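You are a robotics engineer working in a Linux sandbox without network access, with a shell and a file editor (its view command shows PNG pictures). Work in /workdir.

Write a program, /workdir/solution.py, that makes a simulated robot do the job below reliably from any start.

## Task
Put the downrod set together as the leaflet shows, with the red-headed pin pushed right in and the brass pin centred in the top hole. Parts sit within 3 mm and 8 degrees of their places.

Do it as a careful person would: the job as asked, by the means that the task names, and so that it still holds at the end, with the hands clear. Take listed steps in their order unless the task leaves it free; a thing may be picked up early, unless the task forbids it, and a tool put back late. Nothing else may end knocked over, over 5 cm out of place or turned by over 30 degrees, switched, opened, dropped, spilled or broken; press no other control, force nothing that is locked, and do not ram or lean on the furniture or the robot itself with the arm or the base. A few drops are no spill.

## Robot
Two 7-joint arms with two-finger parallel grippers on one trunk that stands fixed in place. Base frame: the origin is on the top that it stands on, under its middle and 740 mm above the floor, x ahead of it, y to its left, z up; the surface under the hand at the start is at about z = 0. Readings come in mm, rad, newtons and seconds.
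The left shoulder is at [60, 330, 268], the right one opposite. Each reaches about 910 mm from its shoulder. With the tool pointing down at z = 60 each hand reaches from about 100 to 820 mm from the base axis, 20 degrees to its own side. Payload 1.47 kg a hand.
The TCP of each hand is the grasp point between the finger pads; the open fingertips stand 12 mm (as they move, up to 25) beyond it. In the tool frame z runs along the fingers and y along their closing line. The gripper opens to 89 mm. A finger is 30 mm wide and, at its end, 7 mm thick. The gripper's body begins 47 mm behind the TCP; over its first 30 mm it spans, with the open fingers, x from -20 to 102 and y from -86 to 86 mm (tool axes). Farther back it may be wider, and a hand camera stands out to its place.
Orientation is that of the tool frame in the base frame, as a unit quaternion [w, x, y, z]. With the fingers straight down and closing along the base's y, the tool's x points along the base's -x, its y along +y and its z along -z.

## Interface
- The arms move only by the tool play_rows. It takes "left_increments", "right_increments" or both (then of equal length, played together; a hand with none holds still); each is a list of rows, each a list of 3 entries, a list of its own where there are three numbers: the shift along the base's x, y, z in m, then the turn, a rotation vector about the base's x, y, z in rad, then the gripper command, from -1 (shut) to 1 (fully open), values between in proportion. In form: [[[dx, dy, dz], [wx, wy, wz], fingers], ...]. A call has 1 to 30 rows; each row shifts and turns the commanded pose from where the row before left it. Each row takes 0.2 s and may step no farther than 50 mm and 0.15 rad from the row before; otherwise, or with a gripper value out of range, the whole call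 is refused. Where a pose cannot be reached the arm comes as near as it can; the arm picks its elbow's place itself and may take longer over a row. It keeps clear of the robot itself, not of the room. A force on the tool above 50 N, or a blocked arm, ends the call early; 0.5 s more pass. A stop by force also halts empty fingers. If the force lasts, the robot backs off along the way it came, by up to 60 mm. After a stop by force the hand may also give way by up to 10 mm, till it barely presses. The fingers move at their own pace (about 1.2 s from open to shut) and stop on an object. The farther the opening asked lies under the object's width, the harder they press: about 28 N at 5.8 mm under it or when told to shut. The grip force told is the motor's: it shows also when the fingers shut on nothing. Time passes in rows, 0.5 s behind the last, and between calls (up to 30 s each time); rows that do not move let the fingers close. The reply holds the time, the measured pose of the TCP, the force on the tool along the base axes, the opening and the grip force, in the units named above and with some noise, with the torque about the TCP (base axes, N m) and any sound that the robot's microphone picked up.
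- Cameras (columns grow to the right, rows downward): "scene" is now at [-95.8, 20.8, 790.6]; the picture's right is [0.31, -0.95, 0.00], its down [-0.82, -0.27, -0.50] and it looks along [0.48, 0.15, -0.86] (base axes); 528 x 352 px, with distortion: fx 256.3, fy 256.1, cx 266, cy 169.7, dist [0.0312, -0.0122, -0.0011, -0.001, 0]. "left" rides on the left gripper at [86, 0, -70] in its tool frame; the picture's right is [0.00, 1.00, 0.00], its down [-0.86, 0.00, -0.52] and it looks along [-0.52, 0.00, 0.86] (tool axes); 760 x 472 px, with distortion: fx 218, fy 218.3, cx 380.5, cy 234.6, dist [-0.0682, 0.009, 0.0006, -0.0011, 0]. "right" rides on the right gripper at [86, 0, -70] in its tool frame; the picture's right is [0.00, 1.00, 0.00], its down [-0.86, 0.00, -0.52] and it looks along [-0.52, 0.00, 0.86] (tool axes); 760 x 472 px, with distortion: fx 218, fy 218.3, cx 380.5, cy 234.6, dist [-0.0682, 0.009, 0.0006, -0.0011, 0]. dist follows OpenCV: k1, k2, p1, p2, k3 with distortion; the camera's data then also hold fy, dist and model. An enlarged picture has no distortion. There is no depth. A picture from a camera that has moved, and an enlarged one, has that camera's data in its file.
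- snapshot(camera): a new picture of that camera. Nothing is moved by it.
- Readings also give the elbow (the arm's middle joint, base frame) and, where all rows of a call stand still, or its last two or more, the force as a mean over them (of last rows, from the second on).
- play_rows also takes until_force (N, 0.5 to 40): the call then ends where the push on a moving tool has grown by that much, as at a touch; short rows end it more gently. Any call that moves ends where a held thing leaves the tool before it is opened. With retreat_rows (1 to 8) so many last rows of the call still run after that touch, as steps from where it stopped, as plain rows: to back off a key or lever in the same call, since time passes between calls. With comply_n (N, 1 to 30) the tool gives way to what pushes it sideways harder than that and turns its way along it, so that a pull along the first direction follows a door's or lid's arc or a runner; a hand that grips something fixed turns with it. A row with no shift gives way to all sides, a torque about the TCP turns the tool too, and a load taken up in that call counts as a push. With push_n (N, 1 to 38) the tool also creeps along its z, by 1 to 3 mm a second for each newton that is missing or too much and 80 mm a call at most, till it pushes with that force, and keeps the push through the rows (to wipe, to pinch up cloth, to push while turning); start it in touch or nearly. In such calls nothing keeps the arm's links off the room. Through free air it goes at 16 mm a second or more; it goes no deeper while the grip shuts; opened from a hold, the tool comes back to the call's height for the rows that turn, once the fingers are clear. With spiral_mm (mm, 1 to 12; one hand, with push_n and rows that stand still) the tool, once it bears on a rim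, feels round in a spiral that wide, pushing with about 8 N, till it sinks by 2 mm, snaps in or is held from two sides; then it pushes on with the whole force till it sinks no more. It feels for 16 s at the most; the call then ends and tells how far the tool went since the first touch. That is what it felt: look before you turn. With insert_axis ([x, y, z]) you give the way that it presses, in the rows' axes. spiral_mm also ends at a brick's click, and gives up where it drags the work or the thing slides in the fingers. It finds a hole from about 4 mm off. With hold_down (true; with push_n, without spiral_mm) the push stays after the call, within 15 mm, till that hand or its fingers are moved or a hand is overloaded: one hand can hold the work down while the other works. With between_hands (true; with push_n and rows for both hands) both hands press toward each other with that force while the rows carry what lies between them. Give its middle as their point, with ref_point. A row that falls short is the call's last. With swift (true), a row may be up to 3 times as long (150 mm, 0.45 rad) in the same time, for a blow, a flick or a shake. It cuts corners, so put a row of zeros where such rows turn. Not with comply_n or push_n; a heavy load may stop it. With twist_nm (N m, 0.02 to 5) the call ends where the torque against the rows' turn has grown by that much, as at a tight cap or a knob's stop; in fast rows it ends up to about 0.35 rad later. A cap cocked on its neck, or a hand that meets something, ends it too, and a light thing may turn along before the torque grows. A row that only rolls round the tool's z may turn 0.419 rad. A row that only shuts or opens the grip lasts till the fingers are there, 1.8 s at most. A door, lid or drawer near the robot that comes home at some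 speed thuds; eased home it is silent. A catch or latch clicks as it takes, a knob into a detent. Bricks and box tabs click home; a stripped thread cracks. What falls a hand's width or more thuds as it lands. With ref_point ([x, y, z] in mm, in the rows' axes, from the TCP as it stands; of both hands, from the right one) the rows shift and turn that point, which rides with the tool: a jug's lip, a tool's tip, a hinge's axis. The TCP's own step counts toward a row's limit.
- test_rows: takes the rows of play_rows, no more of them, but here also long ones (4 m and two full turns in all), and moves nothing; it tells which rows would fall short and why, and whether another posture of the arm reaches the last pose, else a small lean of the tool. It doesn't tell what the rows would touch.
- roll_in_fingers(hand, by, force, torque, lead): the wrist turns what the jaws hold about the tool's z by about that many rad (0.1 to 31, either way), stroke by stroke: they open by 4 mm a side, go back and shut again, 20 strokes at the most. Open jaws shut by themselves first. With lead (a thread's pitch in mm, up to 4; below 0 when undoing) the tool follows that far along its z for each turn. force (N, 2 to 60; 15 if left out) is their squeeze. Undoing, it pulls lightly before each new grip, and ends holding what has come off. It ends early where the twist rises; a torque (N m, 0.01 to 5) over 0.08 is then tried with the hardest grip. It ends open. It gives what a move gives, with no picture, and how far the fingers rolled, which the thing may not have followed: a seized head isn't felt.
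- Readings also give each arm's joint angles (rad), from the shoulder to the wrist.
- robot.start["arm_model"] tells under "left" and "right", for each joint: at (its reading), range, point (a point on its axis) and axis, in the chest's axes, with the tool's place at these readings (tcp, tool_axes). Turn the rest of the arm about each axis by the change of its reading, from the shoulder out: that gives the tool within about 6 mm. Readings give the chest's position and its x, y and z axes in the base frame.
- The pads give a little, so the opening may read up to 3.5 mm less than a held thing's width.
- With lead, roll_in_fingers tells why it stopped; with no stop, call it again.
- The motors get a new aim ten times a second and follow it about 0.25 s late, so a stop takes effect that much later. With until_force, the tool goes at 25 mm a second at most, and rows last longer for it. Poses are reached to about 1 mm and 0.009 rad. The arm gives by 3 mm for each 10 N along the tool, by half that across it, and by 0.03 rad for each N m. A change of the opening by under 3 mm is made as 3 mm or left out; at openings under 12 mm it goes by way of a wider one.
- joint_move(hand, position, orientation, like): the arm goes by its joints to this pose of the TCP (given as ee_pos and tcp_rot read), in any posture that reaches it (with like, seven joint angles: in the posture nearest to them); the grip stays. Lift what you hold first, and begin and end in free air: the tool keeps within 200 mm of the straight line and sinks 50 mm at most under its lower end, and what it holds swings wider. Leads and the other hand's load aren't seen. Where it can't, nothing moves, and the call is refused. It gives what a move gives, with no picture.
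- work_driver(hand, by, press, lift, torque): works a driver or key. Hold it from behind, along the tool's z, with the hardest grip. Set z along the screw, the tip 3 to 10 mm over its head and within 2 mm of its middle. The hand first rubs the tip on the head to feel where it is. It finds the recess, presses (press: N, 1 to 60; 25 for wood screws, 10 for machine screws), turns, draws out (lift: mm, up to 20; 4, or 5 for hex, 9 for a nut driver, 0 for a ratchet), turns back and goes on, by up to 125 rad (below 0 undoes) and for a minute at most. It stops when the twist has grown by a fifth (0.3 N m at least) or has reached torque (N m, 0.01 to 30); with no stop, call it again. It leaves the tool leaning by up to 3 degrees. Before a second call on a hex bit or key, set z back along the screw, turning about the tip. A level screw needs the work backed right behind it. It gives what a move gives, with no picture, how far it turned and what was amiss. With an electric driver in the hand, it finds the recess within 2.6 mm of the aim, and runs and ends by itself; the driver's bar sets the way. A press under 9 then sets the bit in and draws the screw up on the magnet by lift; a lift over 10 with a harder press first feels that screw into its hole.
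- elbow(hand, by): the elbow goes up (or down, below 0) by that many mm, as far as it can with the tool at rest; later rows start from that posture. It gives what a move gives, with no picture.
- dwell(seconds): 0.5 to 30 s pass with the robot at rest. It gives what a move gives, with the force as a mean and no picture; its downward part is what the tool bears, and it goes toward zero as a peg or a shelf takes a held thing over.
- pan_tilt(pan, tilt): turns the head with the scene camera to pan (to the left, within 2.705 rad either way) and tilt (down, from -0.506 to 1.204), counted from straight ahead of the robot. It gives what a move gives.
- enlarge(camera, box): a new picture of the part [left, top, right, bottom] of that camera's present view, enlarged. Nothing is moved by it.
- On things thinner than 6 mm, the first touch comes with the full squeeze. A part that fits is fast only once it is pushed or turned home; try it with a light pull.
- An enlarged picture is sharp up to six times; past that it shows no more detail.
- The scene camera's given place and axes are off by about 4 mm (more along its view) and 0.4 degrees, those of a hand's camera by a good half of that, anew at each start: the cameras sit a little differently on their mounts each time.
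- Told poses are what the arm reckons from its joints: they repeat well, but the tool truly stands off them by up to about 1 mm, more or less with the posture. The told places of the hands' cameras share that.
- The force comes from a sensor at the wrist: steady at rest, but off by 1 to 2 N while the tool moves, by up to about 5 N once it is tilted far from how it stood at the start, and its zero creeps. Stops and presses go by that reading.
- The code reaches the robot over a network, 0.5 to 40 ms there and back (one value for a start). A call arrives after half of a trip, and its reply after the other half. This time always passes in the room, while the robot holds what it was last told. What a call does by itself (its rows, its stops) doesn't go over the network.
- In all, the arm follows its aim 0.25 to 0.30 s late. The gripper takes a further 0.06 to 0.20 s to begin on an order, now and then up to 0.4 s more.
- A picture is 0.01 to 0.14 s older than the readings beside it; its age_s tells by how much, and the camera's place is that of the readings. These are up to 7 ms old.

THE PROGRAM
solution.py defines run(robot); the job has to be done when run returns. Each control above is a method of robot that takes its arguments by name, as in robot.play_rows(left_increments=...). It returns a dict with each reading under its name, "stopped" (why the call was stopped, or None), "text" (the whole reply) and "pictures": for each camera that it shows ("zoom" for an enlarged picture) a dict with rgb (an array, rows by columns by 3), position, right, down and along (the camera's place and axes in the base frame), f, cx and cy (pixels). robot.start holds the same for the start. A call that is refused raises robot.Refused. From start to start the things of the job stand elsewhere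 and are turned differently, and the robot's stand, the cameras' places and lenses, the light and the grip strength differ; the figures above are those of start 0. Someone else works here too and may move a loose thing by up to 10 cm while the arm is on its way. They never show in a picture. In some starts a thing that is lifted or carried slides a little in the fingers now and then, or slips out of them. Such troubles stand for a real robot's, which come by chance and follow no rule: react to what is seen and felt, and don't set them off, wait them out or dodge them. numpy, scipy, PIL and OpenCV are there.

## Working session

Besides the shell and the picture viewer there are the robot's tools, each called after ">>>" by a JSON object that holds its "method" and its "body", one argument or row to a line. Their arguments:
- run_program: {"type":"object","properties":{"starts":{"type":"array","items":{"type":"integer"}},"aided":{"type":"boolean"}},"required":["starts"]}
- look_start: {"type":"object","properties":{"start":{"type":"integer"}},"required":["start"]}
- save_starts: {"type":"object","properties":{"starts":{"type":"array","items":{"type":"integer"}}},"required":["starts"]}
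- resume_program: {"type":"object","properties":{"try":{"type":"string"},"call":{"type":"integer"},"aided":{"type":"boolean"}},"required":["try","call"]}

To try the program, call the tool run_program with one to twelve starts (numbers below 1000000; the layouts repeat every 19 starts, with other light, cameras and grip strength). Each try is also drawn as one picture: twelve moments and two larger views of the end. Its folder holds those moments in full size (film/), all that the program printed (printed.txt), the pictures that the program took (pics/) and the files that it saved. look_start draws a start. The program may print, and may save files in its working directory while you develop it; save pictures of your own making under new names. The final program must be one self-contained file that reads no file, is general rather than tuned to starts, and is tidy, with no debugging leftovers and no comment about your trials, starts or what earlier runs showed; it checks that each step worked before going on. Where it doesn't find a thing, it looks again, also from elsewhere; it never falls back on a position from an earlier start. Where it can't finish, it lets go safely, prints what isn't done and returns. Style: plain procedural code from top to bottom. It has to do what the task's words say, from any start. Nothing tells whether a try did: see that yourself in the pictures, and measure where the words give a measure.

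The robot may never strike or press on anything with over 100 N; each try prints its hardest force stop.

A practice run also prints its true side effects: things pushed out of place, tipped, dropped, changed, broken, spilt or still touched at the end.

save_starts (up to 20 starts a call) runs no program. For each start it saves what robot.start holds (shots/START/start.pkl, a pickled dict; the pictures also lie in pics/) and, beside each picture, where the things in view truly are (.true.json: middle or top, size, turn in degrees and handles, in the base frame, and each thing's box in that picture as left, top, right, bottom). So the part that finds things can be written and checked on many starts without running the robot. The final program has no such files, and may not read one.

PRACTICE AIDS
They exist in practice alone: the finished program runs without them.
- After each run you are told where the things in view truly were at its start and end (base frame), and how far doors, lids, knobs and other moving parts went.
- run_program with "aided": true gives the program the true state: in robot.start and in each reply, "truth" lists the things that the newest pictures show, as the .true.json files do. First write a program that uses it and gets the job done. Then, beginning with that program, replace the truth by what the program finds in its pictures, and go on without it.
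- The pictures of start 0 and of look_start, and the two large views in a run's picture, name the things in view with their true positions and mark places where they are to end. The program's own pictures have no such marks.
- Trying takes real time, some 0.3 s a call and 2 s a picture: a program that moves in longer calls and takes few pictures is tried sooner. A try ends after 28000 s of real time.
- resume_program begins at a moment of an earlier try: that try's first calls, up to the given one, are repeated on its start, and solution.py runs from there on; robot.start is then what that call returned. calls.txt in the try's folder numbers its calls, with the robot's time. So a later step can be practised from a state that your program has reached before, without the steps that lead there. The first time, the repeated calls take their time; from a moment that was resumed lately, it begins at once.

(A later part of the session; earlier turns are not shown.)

```bash
cd /workdir && cat src/e_handling.py
```

```text
def scan(robot, hand):
    """Notes where the loose things in a wide picture are."""
    view = hand_view(hand, robot.enlarge(camera=hand, box=[180, 25, 580, 273])["pictures"]["zoom"])
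    mask = open_table(view)
    tints = colours(view, mask)
    loose = [name for name in TITLES if name not in view["screens"]]
    seen = {}

    def shift(name, pose):
        return apart(middle_of(name, pose), middle_of(name, parts[name]))

    def plausible(name, pose):
        """A part is not where another is, and has only left its place if that can be seen to be empty."""
        for rival, place in seen.items():
            both = SHAPES[rival]["radius"] + SHAPES[name]["radius"]
            if rival not in PINS and apart(middle_of(name, pose), middle_of(rival, place)) < both - 16:
                return False
        return name not in parts or shift(name, pose) < 14 or (
            shift(name, pose) < 130 and in_picture(view, project(view, middle_of(name, parts[name])), 40))

    def accept(candidates):
        for score, name, pose in sorted(candidates, key=lambda found: -found[0] / USUAL_SCORE[found[1]]):
            if score > 0.78 * USUAL_SCORE[name] and name not in seen and plausible(name, pose):
                seen[name] = pose

    candidates = find_standing(view, mask, tints, [name for name in loose if name in SIGNS])
    if "holder" not in world:
        candidates += find_rod(view, tints)
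    mask[cv2.dilate(tints["blue"], np.ones((11, 11), np.uint8)) > 0] = 0
    for name in set(parts) - set(lost):
        blot(mask, view, skin_of(name, parts[name]), 4)
    for name in loose:
        if name in lost and name in SIGNS:
            candidates += find_fallen(view, mask, tints[SIGNS[name]["colour"]], name)
    accept(candidates)
    for name, pose in seen.items():
        blot(tints["red"], view, skin_of(name, pose), 2)
        blot(tints["gold"], view, skin_of(name, pose), 2)
    accept([found for name, tint in zip(PINS, ("red", "gold")) if name in loose
            for found in find_pin(view, tints[tint], name)])
    for name, pose in seen.items():
        if name not in measured or shift(name, pose) > 14:
            parts[name] = pose
            measured.discard(name)
    if "rod" in seen and upright(seen["rod"]) and apart(seen["rod"][0], world.get("holder", seen["rod"][0])) < 25:
        world["holder"] = seen["rod"][0]
    rest = find_rest(view, tints["blue"])
    if rest and (cameras[hand]["known"] or "rest" not in world):
        world["rest"] = rest


def reluctance(hand, hands=SIDE):
    """A cost for changing to a hand, high if it is not among these or if its camera could not be checked."""
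    unchecked = cameras[other(hand)]["known"] and not cameras[hand]["known"]
    return 4 * (hand in parked) + 60 * (unchecked or hand not in hands)


def hands_for(point):
    """The hands that may work at the point, the likelier first; one that holds something has to go on."""
    return list(held) or sorted(SIDE, key=lambda hand: apart(point, SHOULDER[hand]) + 50 * reluctance(hand))


def search(robot, names):
    """Looks over the table from one place after another until the named things are found."""
    names = set(names) - {load for load, _ in held.values()}
    places = [(*lost[name][:2], 260, twist) for name in names if name in lost for twist in (0, 1.5, -1.5)]
    places += [(350, y, 380, 0) for y in (0, 280, -280)]
    places += [(x, y, 260, twist) for twist in (0, 1.5) for x in (250, 430) for y in (-120, 120, -400, 400)]
    for x, y, z, twist in places:
        if all(name in parts or name in world for name in names):
            return
        place = np.array([x, y, z], float)
        for hand, back, more in itertools.product(hands_for(place), (0, 70), (0, 1.0, -1.0)):
            away = unit(flat(place - SHOULDER[hand]))
            push = max(230 - apart(place, SHOULDER[hand]), -back)
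            if go(robot, hand, (place + push * away, tool_axes(twist + more))):
                scan(robot, hand)
                break
    missing = [name for name in TITLES if name in names and name not in parts]
    for name in missing:
        lost.setdefault(name, np.array([350.0, 0.0, 0.0]))
    if missing:
        raise Setback("cannot find the " + ", the ".join(TITLES[name] for name in missing))


def sighting(robot, hand, name, margin):
    pose, shape = parts[name], SHAPES[name]
    if name == "rod" and upright(pose):
        return look(robot, hand, pose[0] + ROD_HOLE * pose[1][:, 2], 22 + margin)
    return look(robot, hand, middle_of(name, pose), max(shape["radius"], shape["height"] / 2) + margin)


def near_rest(point):
    return "rest" in world and apart(point, world["rest"][0]) < 75


def belly(name, pose):
    """The point on the underside of a lying pin where its weight bears."""
    along, radius = PIN_BELLIES[name]
    return pose[0] + along * pose[1][:, 2] - radius * UP


def floor_under(name, pose):
    """The height of what a pin lies on: the table or the plate of the pin rest."""
    point, (_, _, length, width, plate) = belly(name, pose), REST_BLOCKS[0]
    if not near_rest(point):
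        return 0.0
    x, y, _ = np.abs((point - world["rest"][0]) @ world["rest"][1])
    return plate if (x < length and y < width) or point[2] > 0.6 * plate else 0.0


def settled(name, pose):
    """The pose without the small errors that leave a part sunk in, or a pin hovering or slightly aslant."""
    if name not in PINS:
        return shifted(pose, UP * max(-skin_of(name, pose)[:, 2].min(), 0))
    for slope in (0, RED_SLOPE) if name == "red" else (0,):
        direction = unit(unit(flat(pose[1][:, 2])) + slope * UP)
        if direction @ pose[1][:, 2] > np.cos(0.045):
            pose = middle_of(name, pose) - direction * SHAPES[name]["height"] / 2, axes_along(direction)
    hover = belly(name, pose)[2] - floor_under(name, pose)
    return shifted(pose, -hover * UP) if hover < 1.5 else pose


def measure(name, views):
    """Refines a loose part's pose from close views. If it is not there, forgets it and returns False."""
    pose, height = parts[name], SHAPES[name]["height"]
    if name in PINS:
        pose, score = fit(name, views[:1], pose, [6, 6, 0, 0, 0, 0.15], 12, pivot=height / 2)
        if len(views) > 1:
            pose, score = fit(name, views, pose, [4, 4, 4, 0.1, 0.1, 0], 8, frame=pose[1], pivot=height / 2)
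        elif near_rest(middle_of(name, pose)):
            rest, likeness = fit("rest", views, world["rest"], [2, 2, 0, 0, 0, 0.02], 5)
            world["rest"] = rest if likeness > 0.35 else world["rest"]
    elif not upright(pose) or (name in lost and name != "rod"):
        pose, score = any_attitude(name, views, middle_of(name, pose), bearing(pose[1][:, 2]), 12, [pose])
    if name not in PINS and upright(pose):
        rise = 2.0 * (name == "rod")
        standing = pose[0] if rise else flat(pose[0]), turn(UP * bearing(pose[1][:, 0]))
        pose, score = fit(name, views[-1:], standing, [8, 8, rise, 0, 0, 0], 12)
        if SHAPES[name]["holes"]:
            pose, score = fit(name, views[-1:], spun(name, views, pose), [2, 2, rise / 4, 0, 0, 0.05], 1)
    if min(score, match(name, views[-1], pose, 0)["score"]) < 0.5 * USUAL_SCORE[name]:
        forget(name)
        return False
    parts[name] = settled(name, pose)
    measured.add(name)
    return True


# ---------------------------------------------------------------- picking up and putting down

def standing_grasps(name, origin, axes):
    width, tips = GRIPS[name]
    yaws = np.radians(np.arange(0, 360, 15))
    if name == "rod":
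        yaws = bearing(axes[:, 0]) + np.radians([0, 15, -15, 30, -30, 180, 165, 195, 150, 210])
    for yaw, pitch in itertools.product(yaws, (0, 0.2, 0.35, 0.5, -0.3)):
        tool = tool_axes(yaw, pitch)
        edge = 0 if name in ("cup", "rod") else 8 * np.sign(pitch)
        contact = origin + UP * (tips + (16 - abs(edge)) * abs(np.sin(pitch)))
        for side in (CUP_WALL, -CUP_WALL) if name == "cup" else (0,):
            yield dict(pose=(contact - tool @ [edge, side, fingertip(width)], tool), width=width, gap=width + 19,
                       cost=(60 if name in ("cup", "rod") else 25) * abs(pitch), direct=True)


def pin_grasps(name, origin, axes):
    """A direct grasp holds the rear end only, with the rest of the pin standing out under the camera.

    A pinch tells where along the pin the pads press, how far that is from their middle, and the hand's lean."""
    if name == "red":
        leans = [(0, 0), (0, 0.2), (0, -0.2), (0.3, 0), (-0.3, 0), (0.3, 0.15), (0.3, -0.15), (0, 0.45), (0, -0.45)]
        pinches = [(44, edge, *lean) for edge in (10, -10) for lean in leans] + [(44, 0, 0, 0)]
        places = (7, 15, 23, 31, 42)
    else:
        pinches = [(37.5, edge, 0, 0) for edge in (11.5, -11.5, 13, -13)]
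        places = (7, 14, 21)
    pinches += [(along, edge, 0, 0) for along in places for edge in (13, 0, -13)]
    pinches += [(along, 13.5 * np.sign(pitch), pitch, 0) for along in places for pitch in (0.35, 0.7, -0.35, -0.7)]
    head = origin + np.vstack([circle(6.5, z, 8) for z in (36, 43, 50)]) @ axes.T
    for (along, edge, pitch, roll), toward, spare in itertools.product(pinches, (-1, 1), (12, 7)):
        width = 13 if name == "red" and along > RED_SHAFT else 6
        slope = -np.arcsin(toward * axes[2, 2]) + (RED_SLOPE * toward if name == "red" else 0)
        tool = tool_axes(bearing(toward * axes[:, 2]), slope + pitch, roll)
        contact = origin + along * axes[:, 2]
        floor = REST_BLOCKS[0][4] if contact[2] > width / 2 + 1.8 and near_rest(contact) else 0
        outer = (width + spare) / 2 + 7
        corners = block((-15 - edge, 15 - edge), (-outer, outer), (0, 0), gap=99)
        depth = min(5, contact[2] - floor - 0.7 + (corners @ tool[2]).min())
        tips = contact - tool @ [edge, 0, -depth]
        x, _, z = ((head - tips) @ tool).T
        if depth > 1.1 and not (name == "red" and width < 13 and ((np.abs(x) < 16.5) & (z < 1)).any()):
            direct = along > 36 and 0 < edge < 12 and toward < 0 and pitch <= 0
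            yield dict(pose=(tips - fingertip(width) * tool[:, 2], tool), width=width, gap=width + spare, direct=direct,
                       cost=30 * np.hypot(pitch, roll) + 35 * (not direct) + (12 - spare) + 5 * (abs(edge) > 12))


def tipped_cup_grasps(name, origin, axes):
    """A cup that leans on something is still taken by its wall.

    Mouth down it is too wide and too smooth, so the corners of the shut fingers go into its hole to spread there."""
    if axes[2, 2] > 0:
        for grasp in standing_grasps(name, np.zeros(3), LEVEL):
            yield dict(grasp, pose=compose((origin, align(UP, axes[:, 2])), grasp["pose"]))
        return
    for yaw, side in itertools.product(np.radians(np.arange(0, 360, 15)), (1, -1)):
        tool = align(-UP, axes[:, 2]) @ tool_axes(yaw, side * np.pi / 4)
        yield dict(pose=(origin + 7.5 * axes[:, 2] - tool @ [15 * side, 0, fingertip(0)], tool), width=25, gap=0.0,
                   direct=False, cost=40 * (1 + tool[2, 2]))


def fallen_grasps(name, origin, axes):
    """Grasps across the widest section, leaning so that the hand can then turn the part towards upright."""
    width, along = WAISTS[name]
    axis, contact = axes[:, 2], origin + along * axes[:, 2]
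    yaws = np.arange(12) * np.pi / 6 if axis[2] < -0.98 else bearing(axis) + np.array([0, np.pi])
    sideways = [(0, 22), (0, 11)] + ([] if axis[2] < -0.98 else [(0.35, 11), (-0.35, 11)])
    for yaw, pitch, (roll, spare) in itertools.product(yaws, (0.75, 0.6, 0.45, 0.3, 0, -0.3, -0.6, -0.9), sideways):
        tool, gap = turn(roll * axis) @ tool_axes(yaw, pitch), min(width + spare, 88.5)
        slant = np.arctan2(axis @ tool[:, 0], -axis @ tool[:, 2])
        depth = min(9, (contact[2] - 1 - np.abs(tool[2, :2]) @ [16, gap / 2 + 7]) / -tool[2, 2])
        cost = 40 * max(slant - 1, -slant - 0.6, 0) + 15 * abs(pitch) + 25 * abs(roll) + 22 - spare
        yield dict(pose=(contact - tool[:, 2] * (fingertip(width) - depth), tool), width=width, gap=gap,
                   direct=False, cost=np.inf if depth < 2 else cost)


def grasps(name):
    """The ways to take hold of a part, each with its pose, the pose above it, its room and its cost."""
    fallen = tipped_cup_grasps if name == "cup" else fallen_grasps
    kind = pin_grasps if name in PINS else standing_grasps if upright(parts[name]) else fallen
    either_way = name in ("rod", "ring", "brass") and not upright(parts[name])
    poses = [parts[name], reversed_pose(name, parts[name])] if either_way else [parts[name]]
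    options, obstacles = [dict(grasp, part=pose) for pose in poses for grasp in kind(name, *pose)], obstacles_but(name)
    top = skin_of(name, parts[name])[:, 2].max()
    for grasp in options:
        pose = grasp["pose"]
        grasp["above"] = shifted(pose, UP * max(top + 55 - pose[0][2], 45))
        grasp["room"] = -np.inf
        if grasp["cost"] < np.inf and min(strain(hand, pose) for hand in SIDE) < np.inf:
            shut = hand_points(grasp["width"])
            points = np.vstack([hand_points(grasp["gap"]), shut[shut[:, 2] > 0]])
            floor = min(pose[0][2] + (points @ pose[1][2]).min() + 0.5, 4)
            grasp["room"] = clearance([shifted(pose, UP * z) for z in (0, 12, 30, 60)], points,
                                      obstacles[obstacles[:, 6] > floor])
        grasp["cost"] += 0.8 * max(16 - grasp["room"], 0) + 8 * max(3 - grasp["room"], 0) + 60 * (grasp["room"] < 1)
        grasp["cost"] += 25 * sum(unlike(pose, tried) < 8 for tried in botched)
    return options


def first_reached(robot, options):
    """Goes to the goal of the cheapest option that can be reached, and returns that option or None.

    An option is a dict with a cost, the hand, its goal and the poses that are to follow (then)."""
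    failed = []
    for option in sorted(options, key=lambda option: option["cost"]):
        hand, goal = option["hand"], option["goal"]
        if option["cost"] == np.inf or len(failed) > 90:
            break
        if any(hand == tried and np.linalg.norm(goal[0] - pose[0]) < 30
               and np.linalg.norm(turn_between(pose[1], goal[1]) * [3, 3, 1]) < 0.4 for tried, pose in failed):
            continue
        jaws[hand] = option.get("gap", jaws[hand])
        if go(robot, hand, goal, option["then"]):
            return option
        failed.append((hand, goal))
    return None


def approach(robot, name, hands, aside):
    """Takes a hand over the best grasp that it can reach, or high up to one side of it; returns that option."""
    options = []
    for grasp, hand, side in itertools.product(grasps(name), SIDE, (60, -60) if aside else (0,)):
        goal = shifted(grasp["above"], 100 * aside * UP + side * flat(grasp["pose"][1][:, 1]))
        cost = grasp["cost"] + strain(hand, grasp["pose"]) + reluctance(hand, hands)
        cost += 0.1 * strain(hand, goal) if aside else 0.02 * min(unlike(goal, aim[hand]), 300)
        options.append(dict(grasp, cost=cost, hand=hand, goal=goal, then=[grasp["above"], grasp["pose"]], grasp=grasp))
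    return first_reached(robot, options)


def close_in(robot, name, hands):
    """Looks at a part from aside and from over its best grasp, until that grasp stays the best.

    Returns the hand and the grasp, which has no room if no hand can get over the part.
    Returns None if the part is not where it was thought to be."""
    expected, option = middle_of(name, parts[name]), approach(robot, name, hands, aside=True)
    if option is None:
        forget(name)
        raise Setback(f"no hand can reach the {TITLES[name]}")
    hand = option["hand"]
    scan(robot, hand)
    views = [sighting(robot, hand, name, 18)]
    if apart(middle_of(name, parts[name]), expected) > 25 or not measure(name, views):
        return None
    for patience in (10, 20, 40, np.inf):
        over = approach(robot, name, hands, aside=False)
        if over is None:
            return hand, dict(option["grasp"], room=0.0)
        hand, planned = over["hand"], over["grasp"]
        views.append(sighting(robot, hand, name, 15))
        if not measure(name, views):
            return None
        grasp = min(grasps(name), key=lambda grasp: unlike(grasp["pose"], planned["pose"]))
        if unlike(grasp["pose"], planned["pose"]) < 20 and grasp["cost"] < planned["cost"] + patience:
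            return hand, grasp
    return None


def pick(robot, name, hands=SIDE):
    """Takes hold of a loose part, if possible with one of these hands, and lifts it; returns the hand."""
    for hand in SIDE:
        unwind(robot, hand)
    for _ in range(7):
        search(robot, [name])
        hand, grasp = close_in(robot, name, hands) or (None, None)
        if hand and grasp["room"] > 1:
            take(robot, hand, name, grasp)
            return hand
        if hand and not make_room(robot, name, [grasp["pose"]], hand_points(grasp["gap"])):
            rake(robot, name)
    raise Setback(f"could not get to the {TITLES[name]}")


def take(robot, hand, name, grasp):
    inside = grasp["gap"] < grasp["width"]
    move(robot, hand, grasp["above"])
    way_out[hand] = grasp["above"]
    measured.discard(name)
    botched.append(grasp["pose"])
    if not feel(robot, hand, grasp["pose"], force=6) and aim[hand][0][2] > grasp["pose"][0][2] + 1.5:
        raise Setback(f"the fingers touched something above the {TITLES[name]}")
    if inside or (name in PINS and grasp["width"] < 10):
        feel(robot, hand, shifted(grasp["pose"], -2.5 * UP), force=2.5, step=0.5)
    width = grip(robot, hand, grasp["width"] if inside else 0.0)
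    if not -3.5 < width - grasp["width"] < 3 or width < 1.5:
        jaws[hand] = grasp["gap"]
        raise Setback(f"the fingers closed to {width:.0f} mm, not on the {TITLES[name]}")
    origin, axes = relative(pose_of(hand), grasp["part"])
    if name != "cup":
        origin, axes = origin * [1, 0, 1], align(axes[:, 2], unit(axes[:, 2] * [1, 0, 1])) @ axes
    held[hand] = name, (origin, axes)
    holds[hand] = dict(width=width, direct=grasp["direct"], inside=inside)
    del parts[name]
    lost.pop(name, None)
    way_out[hand] = shifted(aim[hand], 45 * UP)
    back_off(robot, hand)
    if inside and not fit_load(robot, hand):
        way_out[hand] = aim[hand]
        feel(robot, hand, grasp["pose"], force=3)
        let_go(robot, hand)
        raise Setback(f"the {TITLES[name]} did not come up with the fingers")
    botched.clear()


def fit_load(robot, hand, view=None):
    """Measures how the held part sits in the fingers now. False if it does not look as it should."""
    name, seat = held[hand]
    shape = SHAPES[name]
    if not cameras[hand]["known"]:
        return True
    if view is None:
        middle = middle_of(name, compose(pose_of(hand), seat))
        view = look(robot, hand, middle, max(shape["radius"], shape["height"] / 2) + 14)
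    spread = dict(red=[1.5, 0.3, 1, 0, 0.04, 0.01], brass=[1.5, 0.3, 1, 0, 0.04, 0.01], cup=[3, 3, 3, 0.05, 0.06, 0],
                  rod=[2, 0.5, 3, 0.005, 0.04, 0.04]).get(name, [3, 0.7, 3, 0.01, 0.06, 0])
    pivot = (np.array([0, 0, 20]) - seat[0]) @ seat[1][:, 2]
    origin, axes = compose(view["tool"], seat)
    frame, sight, best = view["tool"][1], unit(middle_of(name, (origin, axes)) - view["eye"]), 0.0
    slides = (0,) if name in PINS else (0, 5, -5, 10, -10, 15)
    for swivel, slide in itertools.product((0, 0.12, -0.12, 0.3, -0.3), slides):
        turned = turn(swivel * frame[:, 1]) @ axes
        guess = origin + (axes - turned)[:, 2] * pivot + slide * sight, turned
        reach = np.array([4 if name == "cup" else 1.5, 13 if slide else 8])
        pose, score = fit(name, [view], guess, spread, reach, frame, pivot)
        if score > max(best, 0.6 * USUAL_SCORE[name]):
            held[hand], best = (name, relative(view["tool"], pose)), score
        if best > 0.82 * USUAL_SCORE[name]:
            break
    return best > 0


def measure_load(robot, hand, view=None):
    if not fit_load(robot, hand, view):
        raise Setback(f"the {TITLES[held[hand][0]]} does not sit in the fingers as it should")


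def tool_for(seat, axes, origin, direction):
    """The tool's pose, turned as little as may be from axes, that puts its load's origin and z there."""
    axes = align(axes @ seat[1][:, 2], direction) @ axes
    return origin - axes @ seat[0], axes


def let_go(robot, hand, by=12.0):
    name, seat = held.pop(hand)
    parts[name] = compose(pose_of(hand), seat)
    grip(robot, hand, 0.0 if holds[hand]["inside"] else now[hand + "_grip_width"] + by)


def free_spots(name, near):
    """Spots on the table, with their costs, where a part has room around it and both hands can work at it."""
    spots, obstacles = block((140, 470), (-300, 300), (0, 0), gap=10), obstacles_but(name)
    if "coupling" in measured and "red" not in fitted:
        origin, axes = parts["coupling"]
        obstacles = np.vstack([obstacles, (*origin[:2], bearing(axes[:, 0]), 100, 30, 0, SOCKET_TOP)])
    if name == "coupling" and "brass" in parts:
        obstacles = np.vstack([obstacles, (*middle_of("brass", parts["brass"])[:2], 0, 0, 0, 30, SOCKET_TOP)])
    free = np.minimum((box_gaps(spots, obstacles) + np.where(obstacles[:, 6] < 30, 25, 0)).min(1),
                      leaflet_gap(spots) - 15)
    origin, axes = world["leaflet"]
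    on_table = [pose[0] for pose in parts.values()] + list(SHOULDER.values())
    on_table += [origin + side * axes[:, 1] * LEAFLET_WIDTH / 2 for side in (1, -1)]
    hull = cv2.convexHull(np.array(on_table)[:, :2].astype(np.float32))
    outside = np.array([-cv2.pointPolygonTest(hull, (float(x), float(y)), True) for x, y, _ in spots])
    reach = np.array([np.linalg.norm(spots - shoulder, axis=1) for shoulder in SHOULDER.values()])
    cost = (-np.minimum(free, 135) + 2 * np.maximum(outside + 10, 0) + np.maximum(240 - reach.min(0), 0)
            + 0.6 * np.maximum(reach.max(0) - 560, 0) + 0.5 * np.maximum(220 - np.linalg.norm(spots, axis=1), 0)
            + 0.04 * np.linalg.norm(spots - flat(near), axis=1))
    chosen = []
    while len(chosen) < 10:
        chosen.append((spots[cost.argmin()], cost.min()))
        cost[np.linalg.norm(spots - chosen[-1][0], axis=1) < 40] = np.inf
    return chosen


def righting(hand):
    """The pitch of the hand at which its load is as it would rest on the table."""
    name, seat = held[hand]
    slant = np.arctan2(seat[1][0, 2], -seat[1][2, 2])
    return np.sign(slant) * dict(red=np.pi / 2 - RED_SLOPE, brass=np.pi / 2).get(name, 0.0) - slant


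def resting(hand, spot, yaw, limit):
    """The tool's pose that sets its load down at the spot, righted as far as a pitch within the limit does that.

    Also tells how far the load has yet to sink from there, where the hand would meet the table first."""
    name, seat = held[hand]
    axes, points = tool_axes(yaw, np.clip(righting(hand), -limit, limit)), hand_points(gap_of(hand) + 10)
    load = -(skin_of(name, seat) @ axes[2]).min()
    height = max(load + 0.3, (np.where(points[:, 2] > -40, 0.6, 6) - points @ axes[2]).max())
    return (flat(spot - axes @ middle_of(name, seat)) + height * UP, axes), height - load


def drawn_back(pose):
    return shifted(pose, -80 * pose[1][:, 2])


def put_down(robot, hand, rating=None):
    """Sets the held part on a free spot; one that had fallen over as near to upright as the table allows.

    A cup held in its hole is laid on its side, and rolls upright as the fingers are drawn back.
    rating tells a further cost for a spot and a bearing of the part's x; pins are laid along the base's x."""
    fit_load(robot, hand)
    (name, seat), inside = held[hand], holds[hand]["inside"]
    along, needed = bearing((tool_axes(0) @ seat[1])[:, 2 if name in PINS else 0]), abs(righting(hand))
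    limits = [0.9, 0.7] if inside else [np.pi] + [limit for limit in (1.42, 1.3, 1.1, 0.9, 0.7, 0.5) if limit < needed]
    options, points, obstacles = [], hand_points(gap_of(hand) + 10), obstacles_but()
    for (spot, cramped), angle in itertools.product(free_spots(name, aim[hand][0]), np.arange(12) * np.pi / 12):
        rated = 0.6 * cramped + (rating(spot, angle) if rating else 0)
        for way, limit in itertools.product((angle, angle + np.pi), limits):
            goal, sink = resting(hand, spot, way - along, limit)
            poses = [goal, drawn_back(goal)] if inside else [goal]
            askew, tilt = dict(brass=abs(np.sin(way)), red=abs(way - np.pi)).get(name, 0), max(needed - limit, 0)
            falls_back = tilt > 2.1
            cost = (rated + max(strain(hand, pose) for pose in poses) + 25 * askew + sink
                    + dict(rod=300, ball=25).get(name, 70) * tilt + 150 * falls_back)
            if cost < np.inf and sink < 14 and clearance(poses, points, obstacles) > 6:
                options.append(dict(cost=cost, hand=hand, goal=shifted(goal, 55 * UP), then=poses,
                                    plan=(spot, way - along, limit), tilt=tilt))
    option = first_reached(robot, options)
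    if option is None:
        raise Setback(f"there is no place to put the {TITLES[name]}")
    fit_load(robot, hand)
    goal, sink = resting(hand, *option["plan"])
    way_out[hand] = shifted(goal, 60 * UP)
    move(robot, hand, shifted(goal, 50 * UP))
    if not feel(robot, hand, goal, force=4) and aim[hand][0][2] > goal[0][2] + 5:
        barred.append((hand, goal))
        raise Setback(f"the {TITLES[name]} met something above the table")
    let_go(robot, hand, 10)
    if inside:
        way_out[hand] = drawn_back(aim[hand])
    back_off(robot, hand)
    if option["tilt"] > 0 or sink > 3.5:
        forget(name)


def make_room(robot, name, poses, points):
    """Moves the loose part that is most in the way of a hand in these poses; False if there is none."""
    loose = [rival for rival in parts if rival not in fitted + [name]]
    placed = np.vstack([origin + points @ axes.T for origin, axes in poses])
    rooms = [box_gaps(placed, np.array(boxes_of(rival, parts[rival]))).min() for rival in loose]
    if min(rooms, default=30) > 10 or world.get("clearing"):
        return False
    world["clearing"] = True
    try:
        put_down(robot, pick(robot, loose[np.argmin(rooms)]))
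    finally:
        world["clearing"] = False
    return True


def rakes(name):
    """The ways to push a low part 40 mm along the table with the tips of the shut fingers."""
    skin, middle, points = skin_of(name, parts[name]), middle_of(name, parts[name]), hand_points(0)
    if skin[:, 2].min() > 18 or skin[:, 2].max() > 100:
        return
    floor, obstacles = floor_under(name, parts[name]) if name in PINS else 0.0, obstacles_but(name)
    obstacles = obstacles[obstacles[:, 6] > floor]
    leans = [(0, 0), (0.4, 0), (0.75, 0), (-0.4, 0), (-0.7, 0), (0, 0.4), (0, -0.4), (0, 0.7), (0, -0.7)]
    faces = [(0, 0), (np.pi, 0), *itertools.product((np.pi / 2, -np.pi / 2), (0, 11, -11))]
    for angle in bearing(parts[name][1][:, 2]) + np.arange(12) * np.pi / 6:
        way = heading(angle)
        gaps = [box_gaps(skin + way * far, obstacles).min() for far in (0, 10, 20, 30, 40)]
        if min(gaps) < min(gaps[0], 2) - 1:
            continue
        for (yaw, aside), lean in itertools.product(faces, leans):
            axes = tool_axes(angle + yaw, *lean)
            hand = points @ axes.T
            hand -= hand[hand[:, 2] < hand[:, 2].min() + 1].mean(0)
            rear = ((skin - middle) @ way).min() - (hand[hand[:, 2] < np.ptp(skin[:, 2]) + 2] @ way).max() - 3
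            tips = flat(middle) + rear * way + aside * np.cross(UP, way) + (floor + 1.2) * UP
            start = tips + hand[0] - axes @ points[0], axes
            poses = [shifted(start, by) for by in (-70 * axes[:, 2], -30 * axes[:, 2], 0, 20 * way, 43 * way)]
            room = clearance(poses, points, obstacles[obstacles[:, 6] > floor + 1])
            if room > 2:
                yield dict(goal=poses[0], then=poses[2:], gap=0.0,
                           cost=10 * np.hypot(*lean) + 0.5 * abs(aside) - 2 * min(room, 10) - (gaps[-1] - gaps[0]))


def rake(robot, name):
    """Pushes a part that the fingers cannot get round out into the open."""
    option = first_reached(robot, [dict(way, hand=hand, cost=way["cost"] + strain(hand, way["goal"]) + reluctance(hand))
                                   for way in rakes(name) for hand in SIDE])
    forget(name)
    if option is None:
        raise Setback(f"there is no room to take the {TITLES[name]}")
    hand, (start, _, end) = option["hand"], option["then"]
    way_out[hand] = aim[hand]
    if feel(robot, hand, start, force=4) or aim[hand][0][2] < start[0][2] + 1.5:
        feel(robot, hand, shifted(aim[hand], end[0] - start[0]), force=6, step=3)
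        way_out[hand] = shifted(aim[hand], option["goal"][0] - start[0] - 0.1 * (end[0] - start[0]))
    back_off(robot, hand)


def fetch(robot, name, hands=SIDE):
    """Gets the part into one of these hands, held so that it can be fitted; returns that hand."""
    for _ in range(7):
        for hand in list(held):
            if held[hand][0] == name and holds[hand]["direct"] and reluctance(hand, hands) < 60:
                return hand
            put_down(robot, hand)
        pick(robot, name, hands)
    raise Setback(f"could not get the right hold of the {TITLES[name]}")
```

```bash
cd /workdir && cat runs/059_start3/printed.txt; wc -l runs/059_start3/log.txt; grep -n "UPSET\|RIGHT IT\|SETBACK\|left the tool\|thud\|sound" runs/059_start3/log.txt | cut -c1-220 | head -50; head -5 runs/059_start3/calls.txt
```

```text
rod: the rod slipped out of the fingers
IN@[362.  -7.  27.]z-1.00 wall@[414. -18.  23.]z1.00 True 84s
wall@[ 231. -178.   23.]z1.00 True 58s
IN@[268. -28.  53.]z-0.74 [stopped in row 2 (left hand): the held thing left the tool; the commanded pose is now the measured one] wall@[411.  -7.  23.]z1.00 True 146s
The downrod set is together.
734 runs/059_start3/log.txt
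58: 140.0 l fit_rod<do_step 24 [262.  -42.1 207.3] yaw -44 lean 0 F [-0.3, 0.0, -0.2] w 0.0 q [ 0.7 -0.1  0.4  2.2  0.1  1.   0.3] stopped in row 23 (left hand): the held thing left the tool; the commanded pose is now th
59: 140.0 !! SETBACK the rod slipped out of the fingers
219: 357.2 == UPSET
235: 391.0 == RIGHT IT
369: 485.3 == UPSET
389: 523.0 == RIGHT IT
425: 591.4 == UPSET
442: 624.4 == RIGHT IT
578: 728.8 l move<back_off 6 [414.7   1.8  67.3] yaw 56 lean 52 F [0.2, 0.4, 0.1] w 0.0 q [ 0.5  0.5 -0.1  2.1  1.1  1.2  0.6] stopped in row 2 (left hand): the held thing left the tool; the commanded pose is now the  
579: 728.8 !! SETBACK stopped in row 2 (left hand): the held thing left the tool; the commanded pose is now the measured one
1 2.4 s play_rows
2 4.1 s play_rows
3 6.3 s play_rows
4 11.8 s play_rows
5 13.0 s pan_tilt
```

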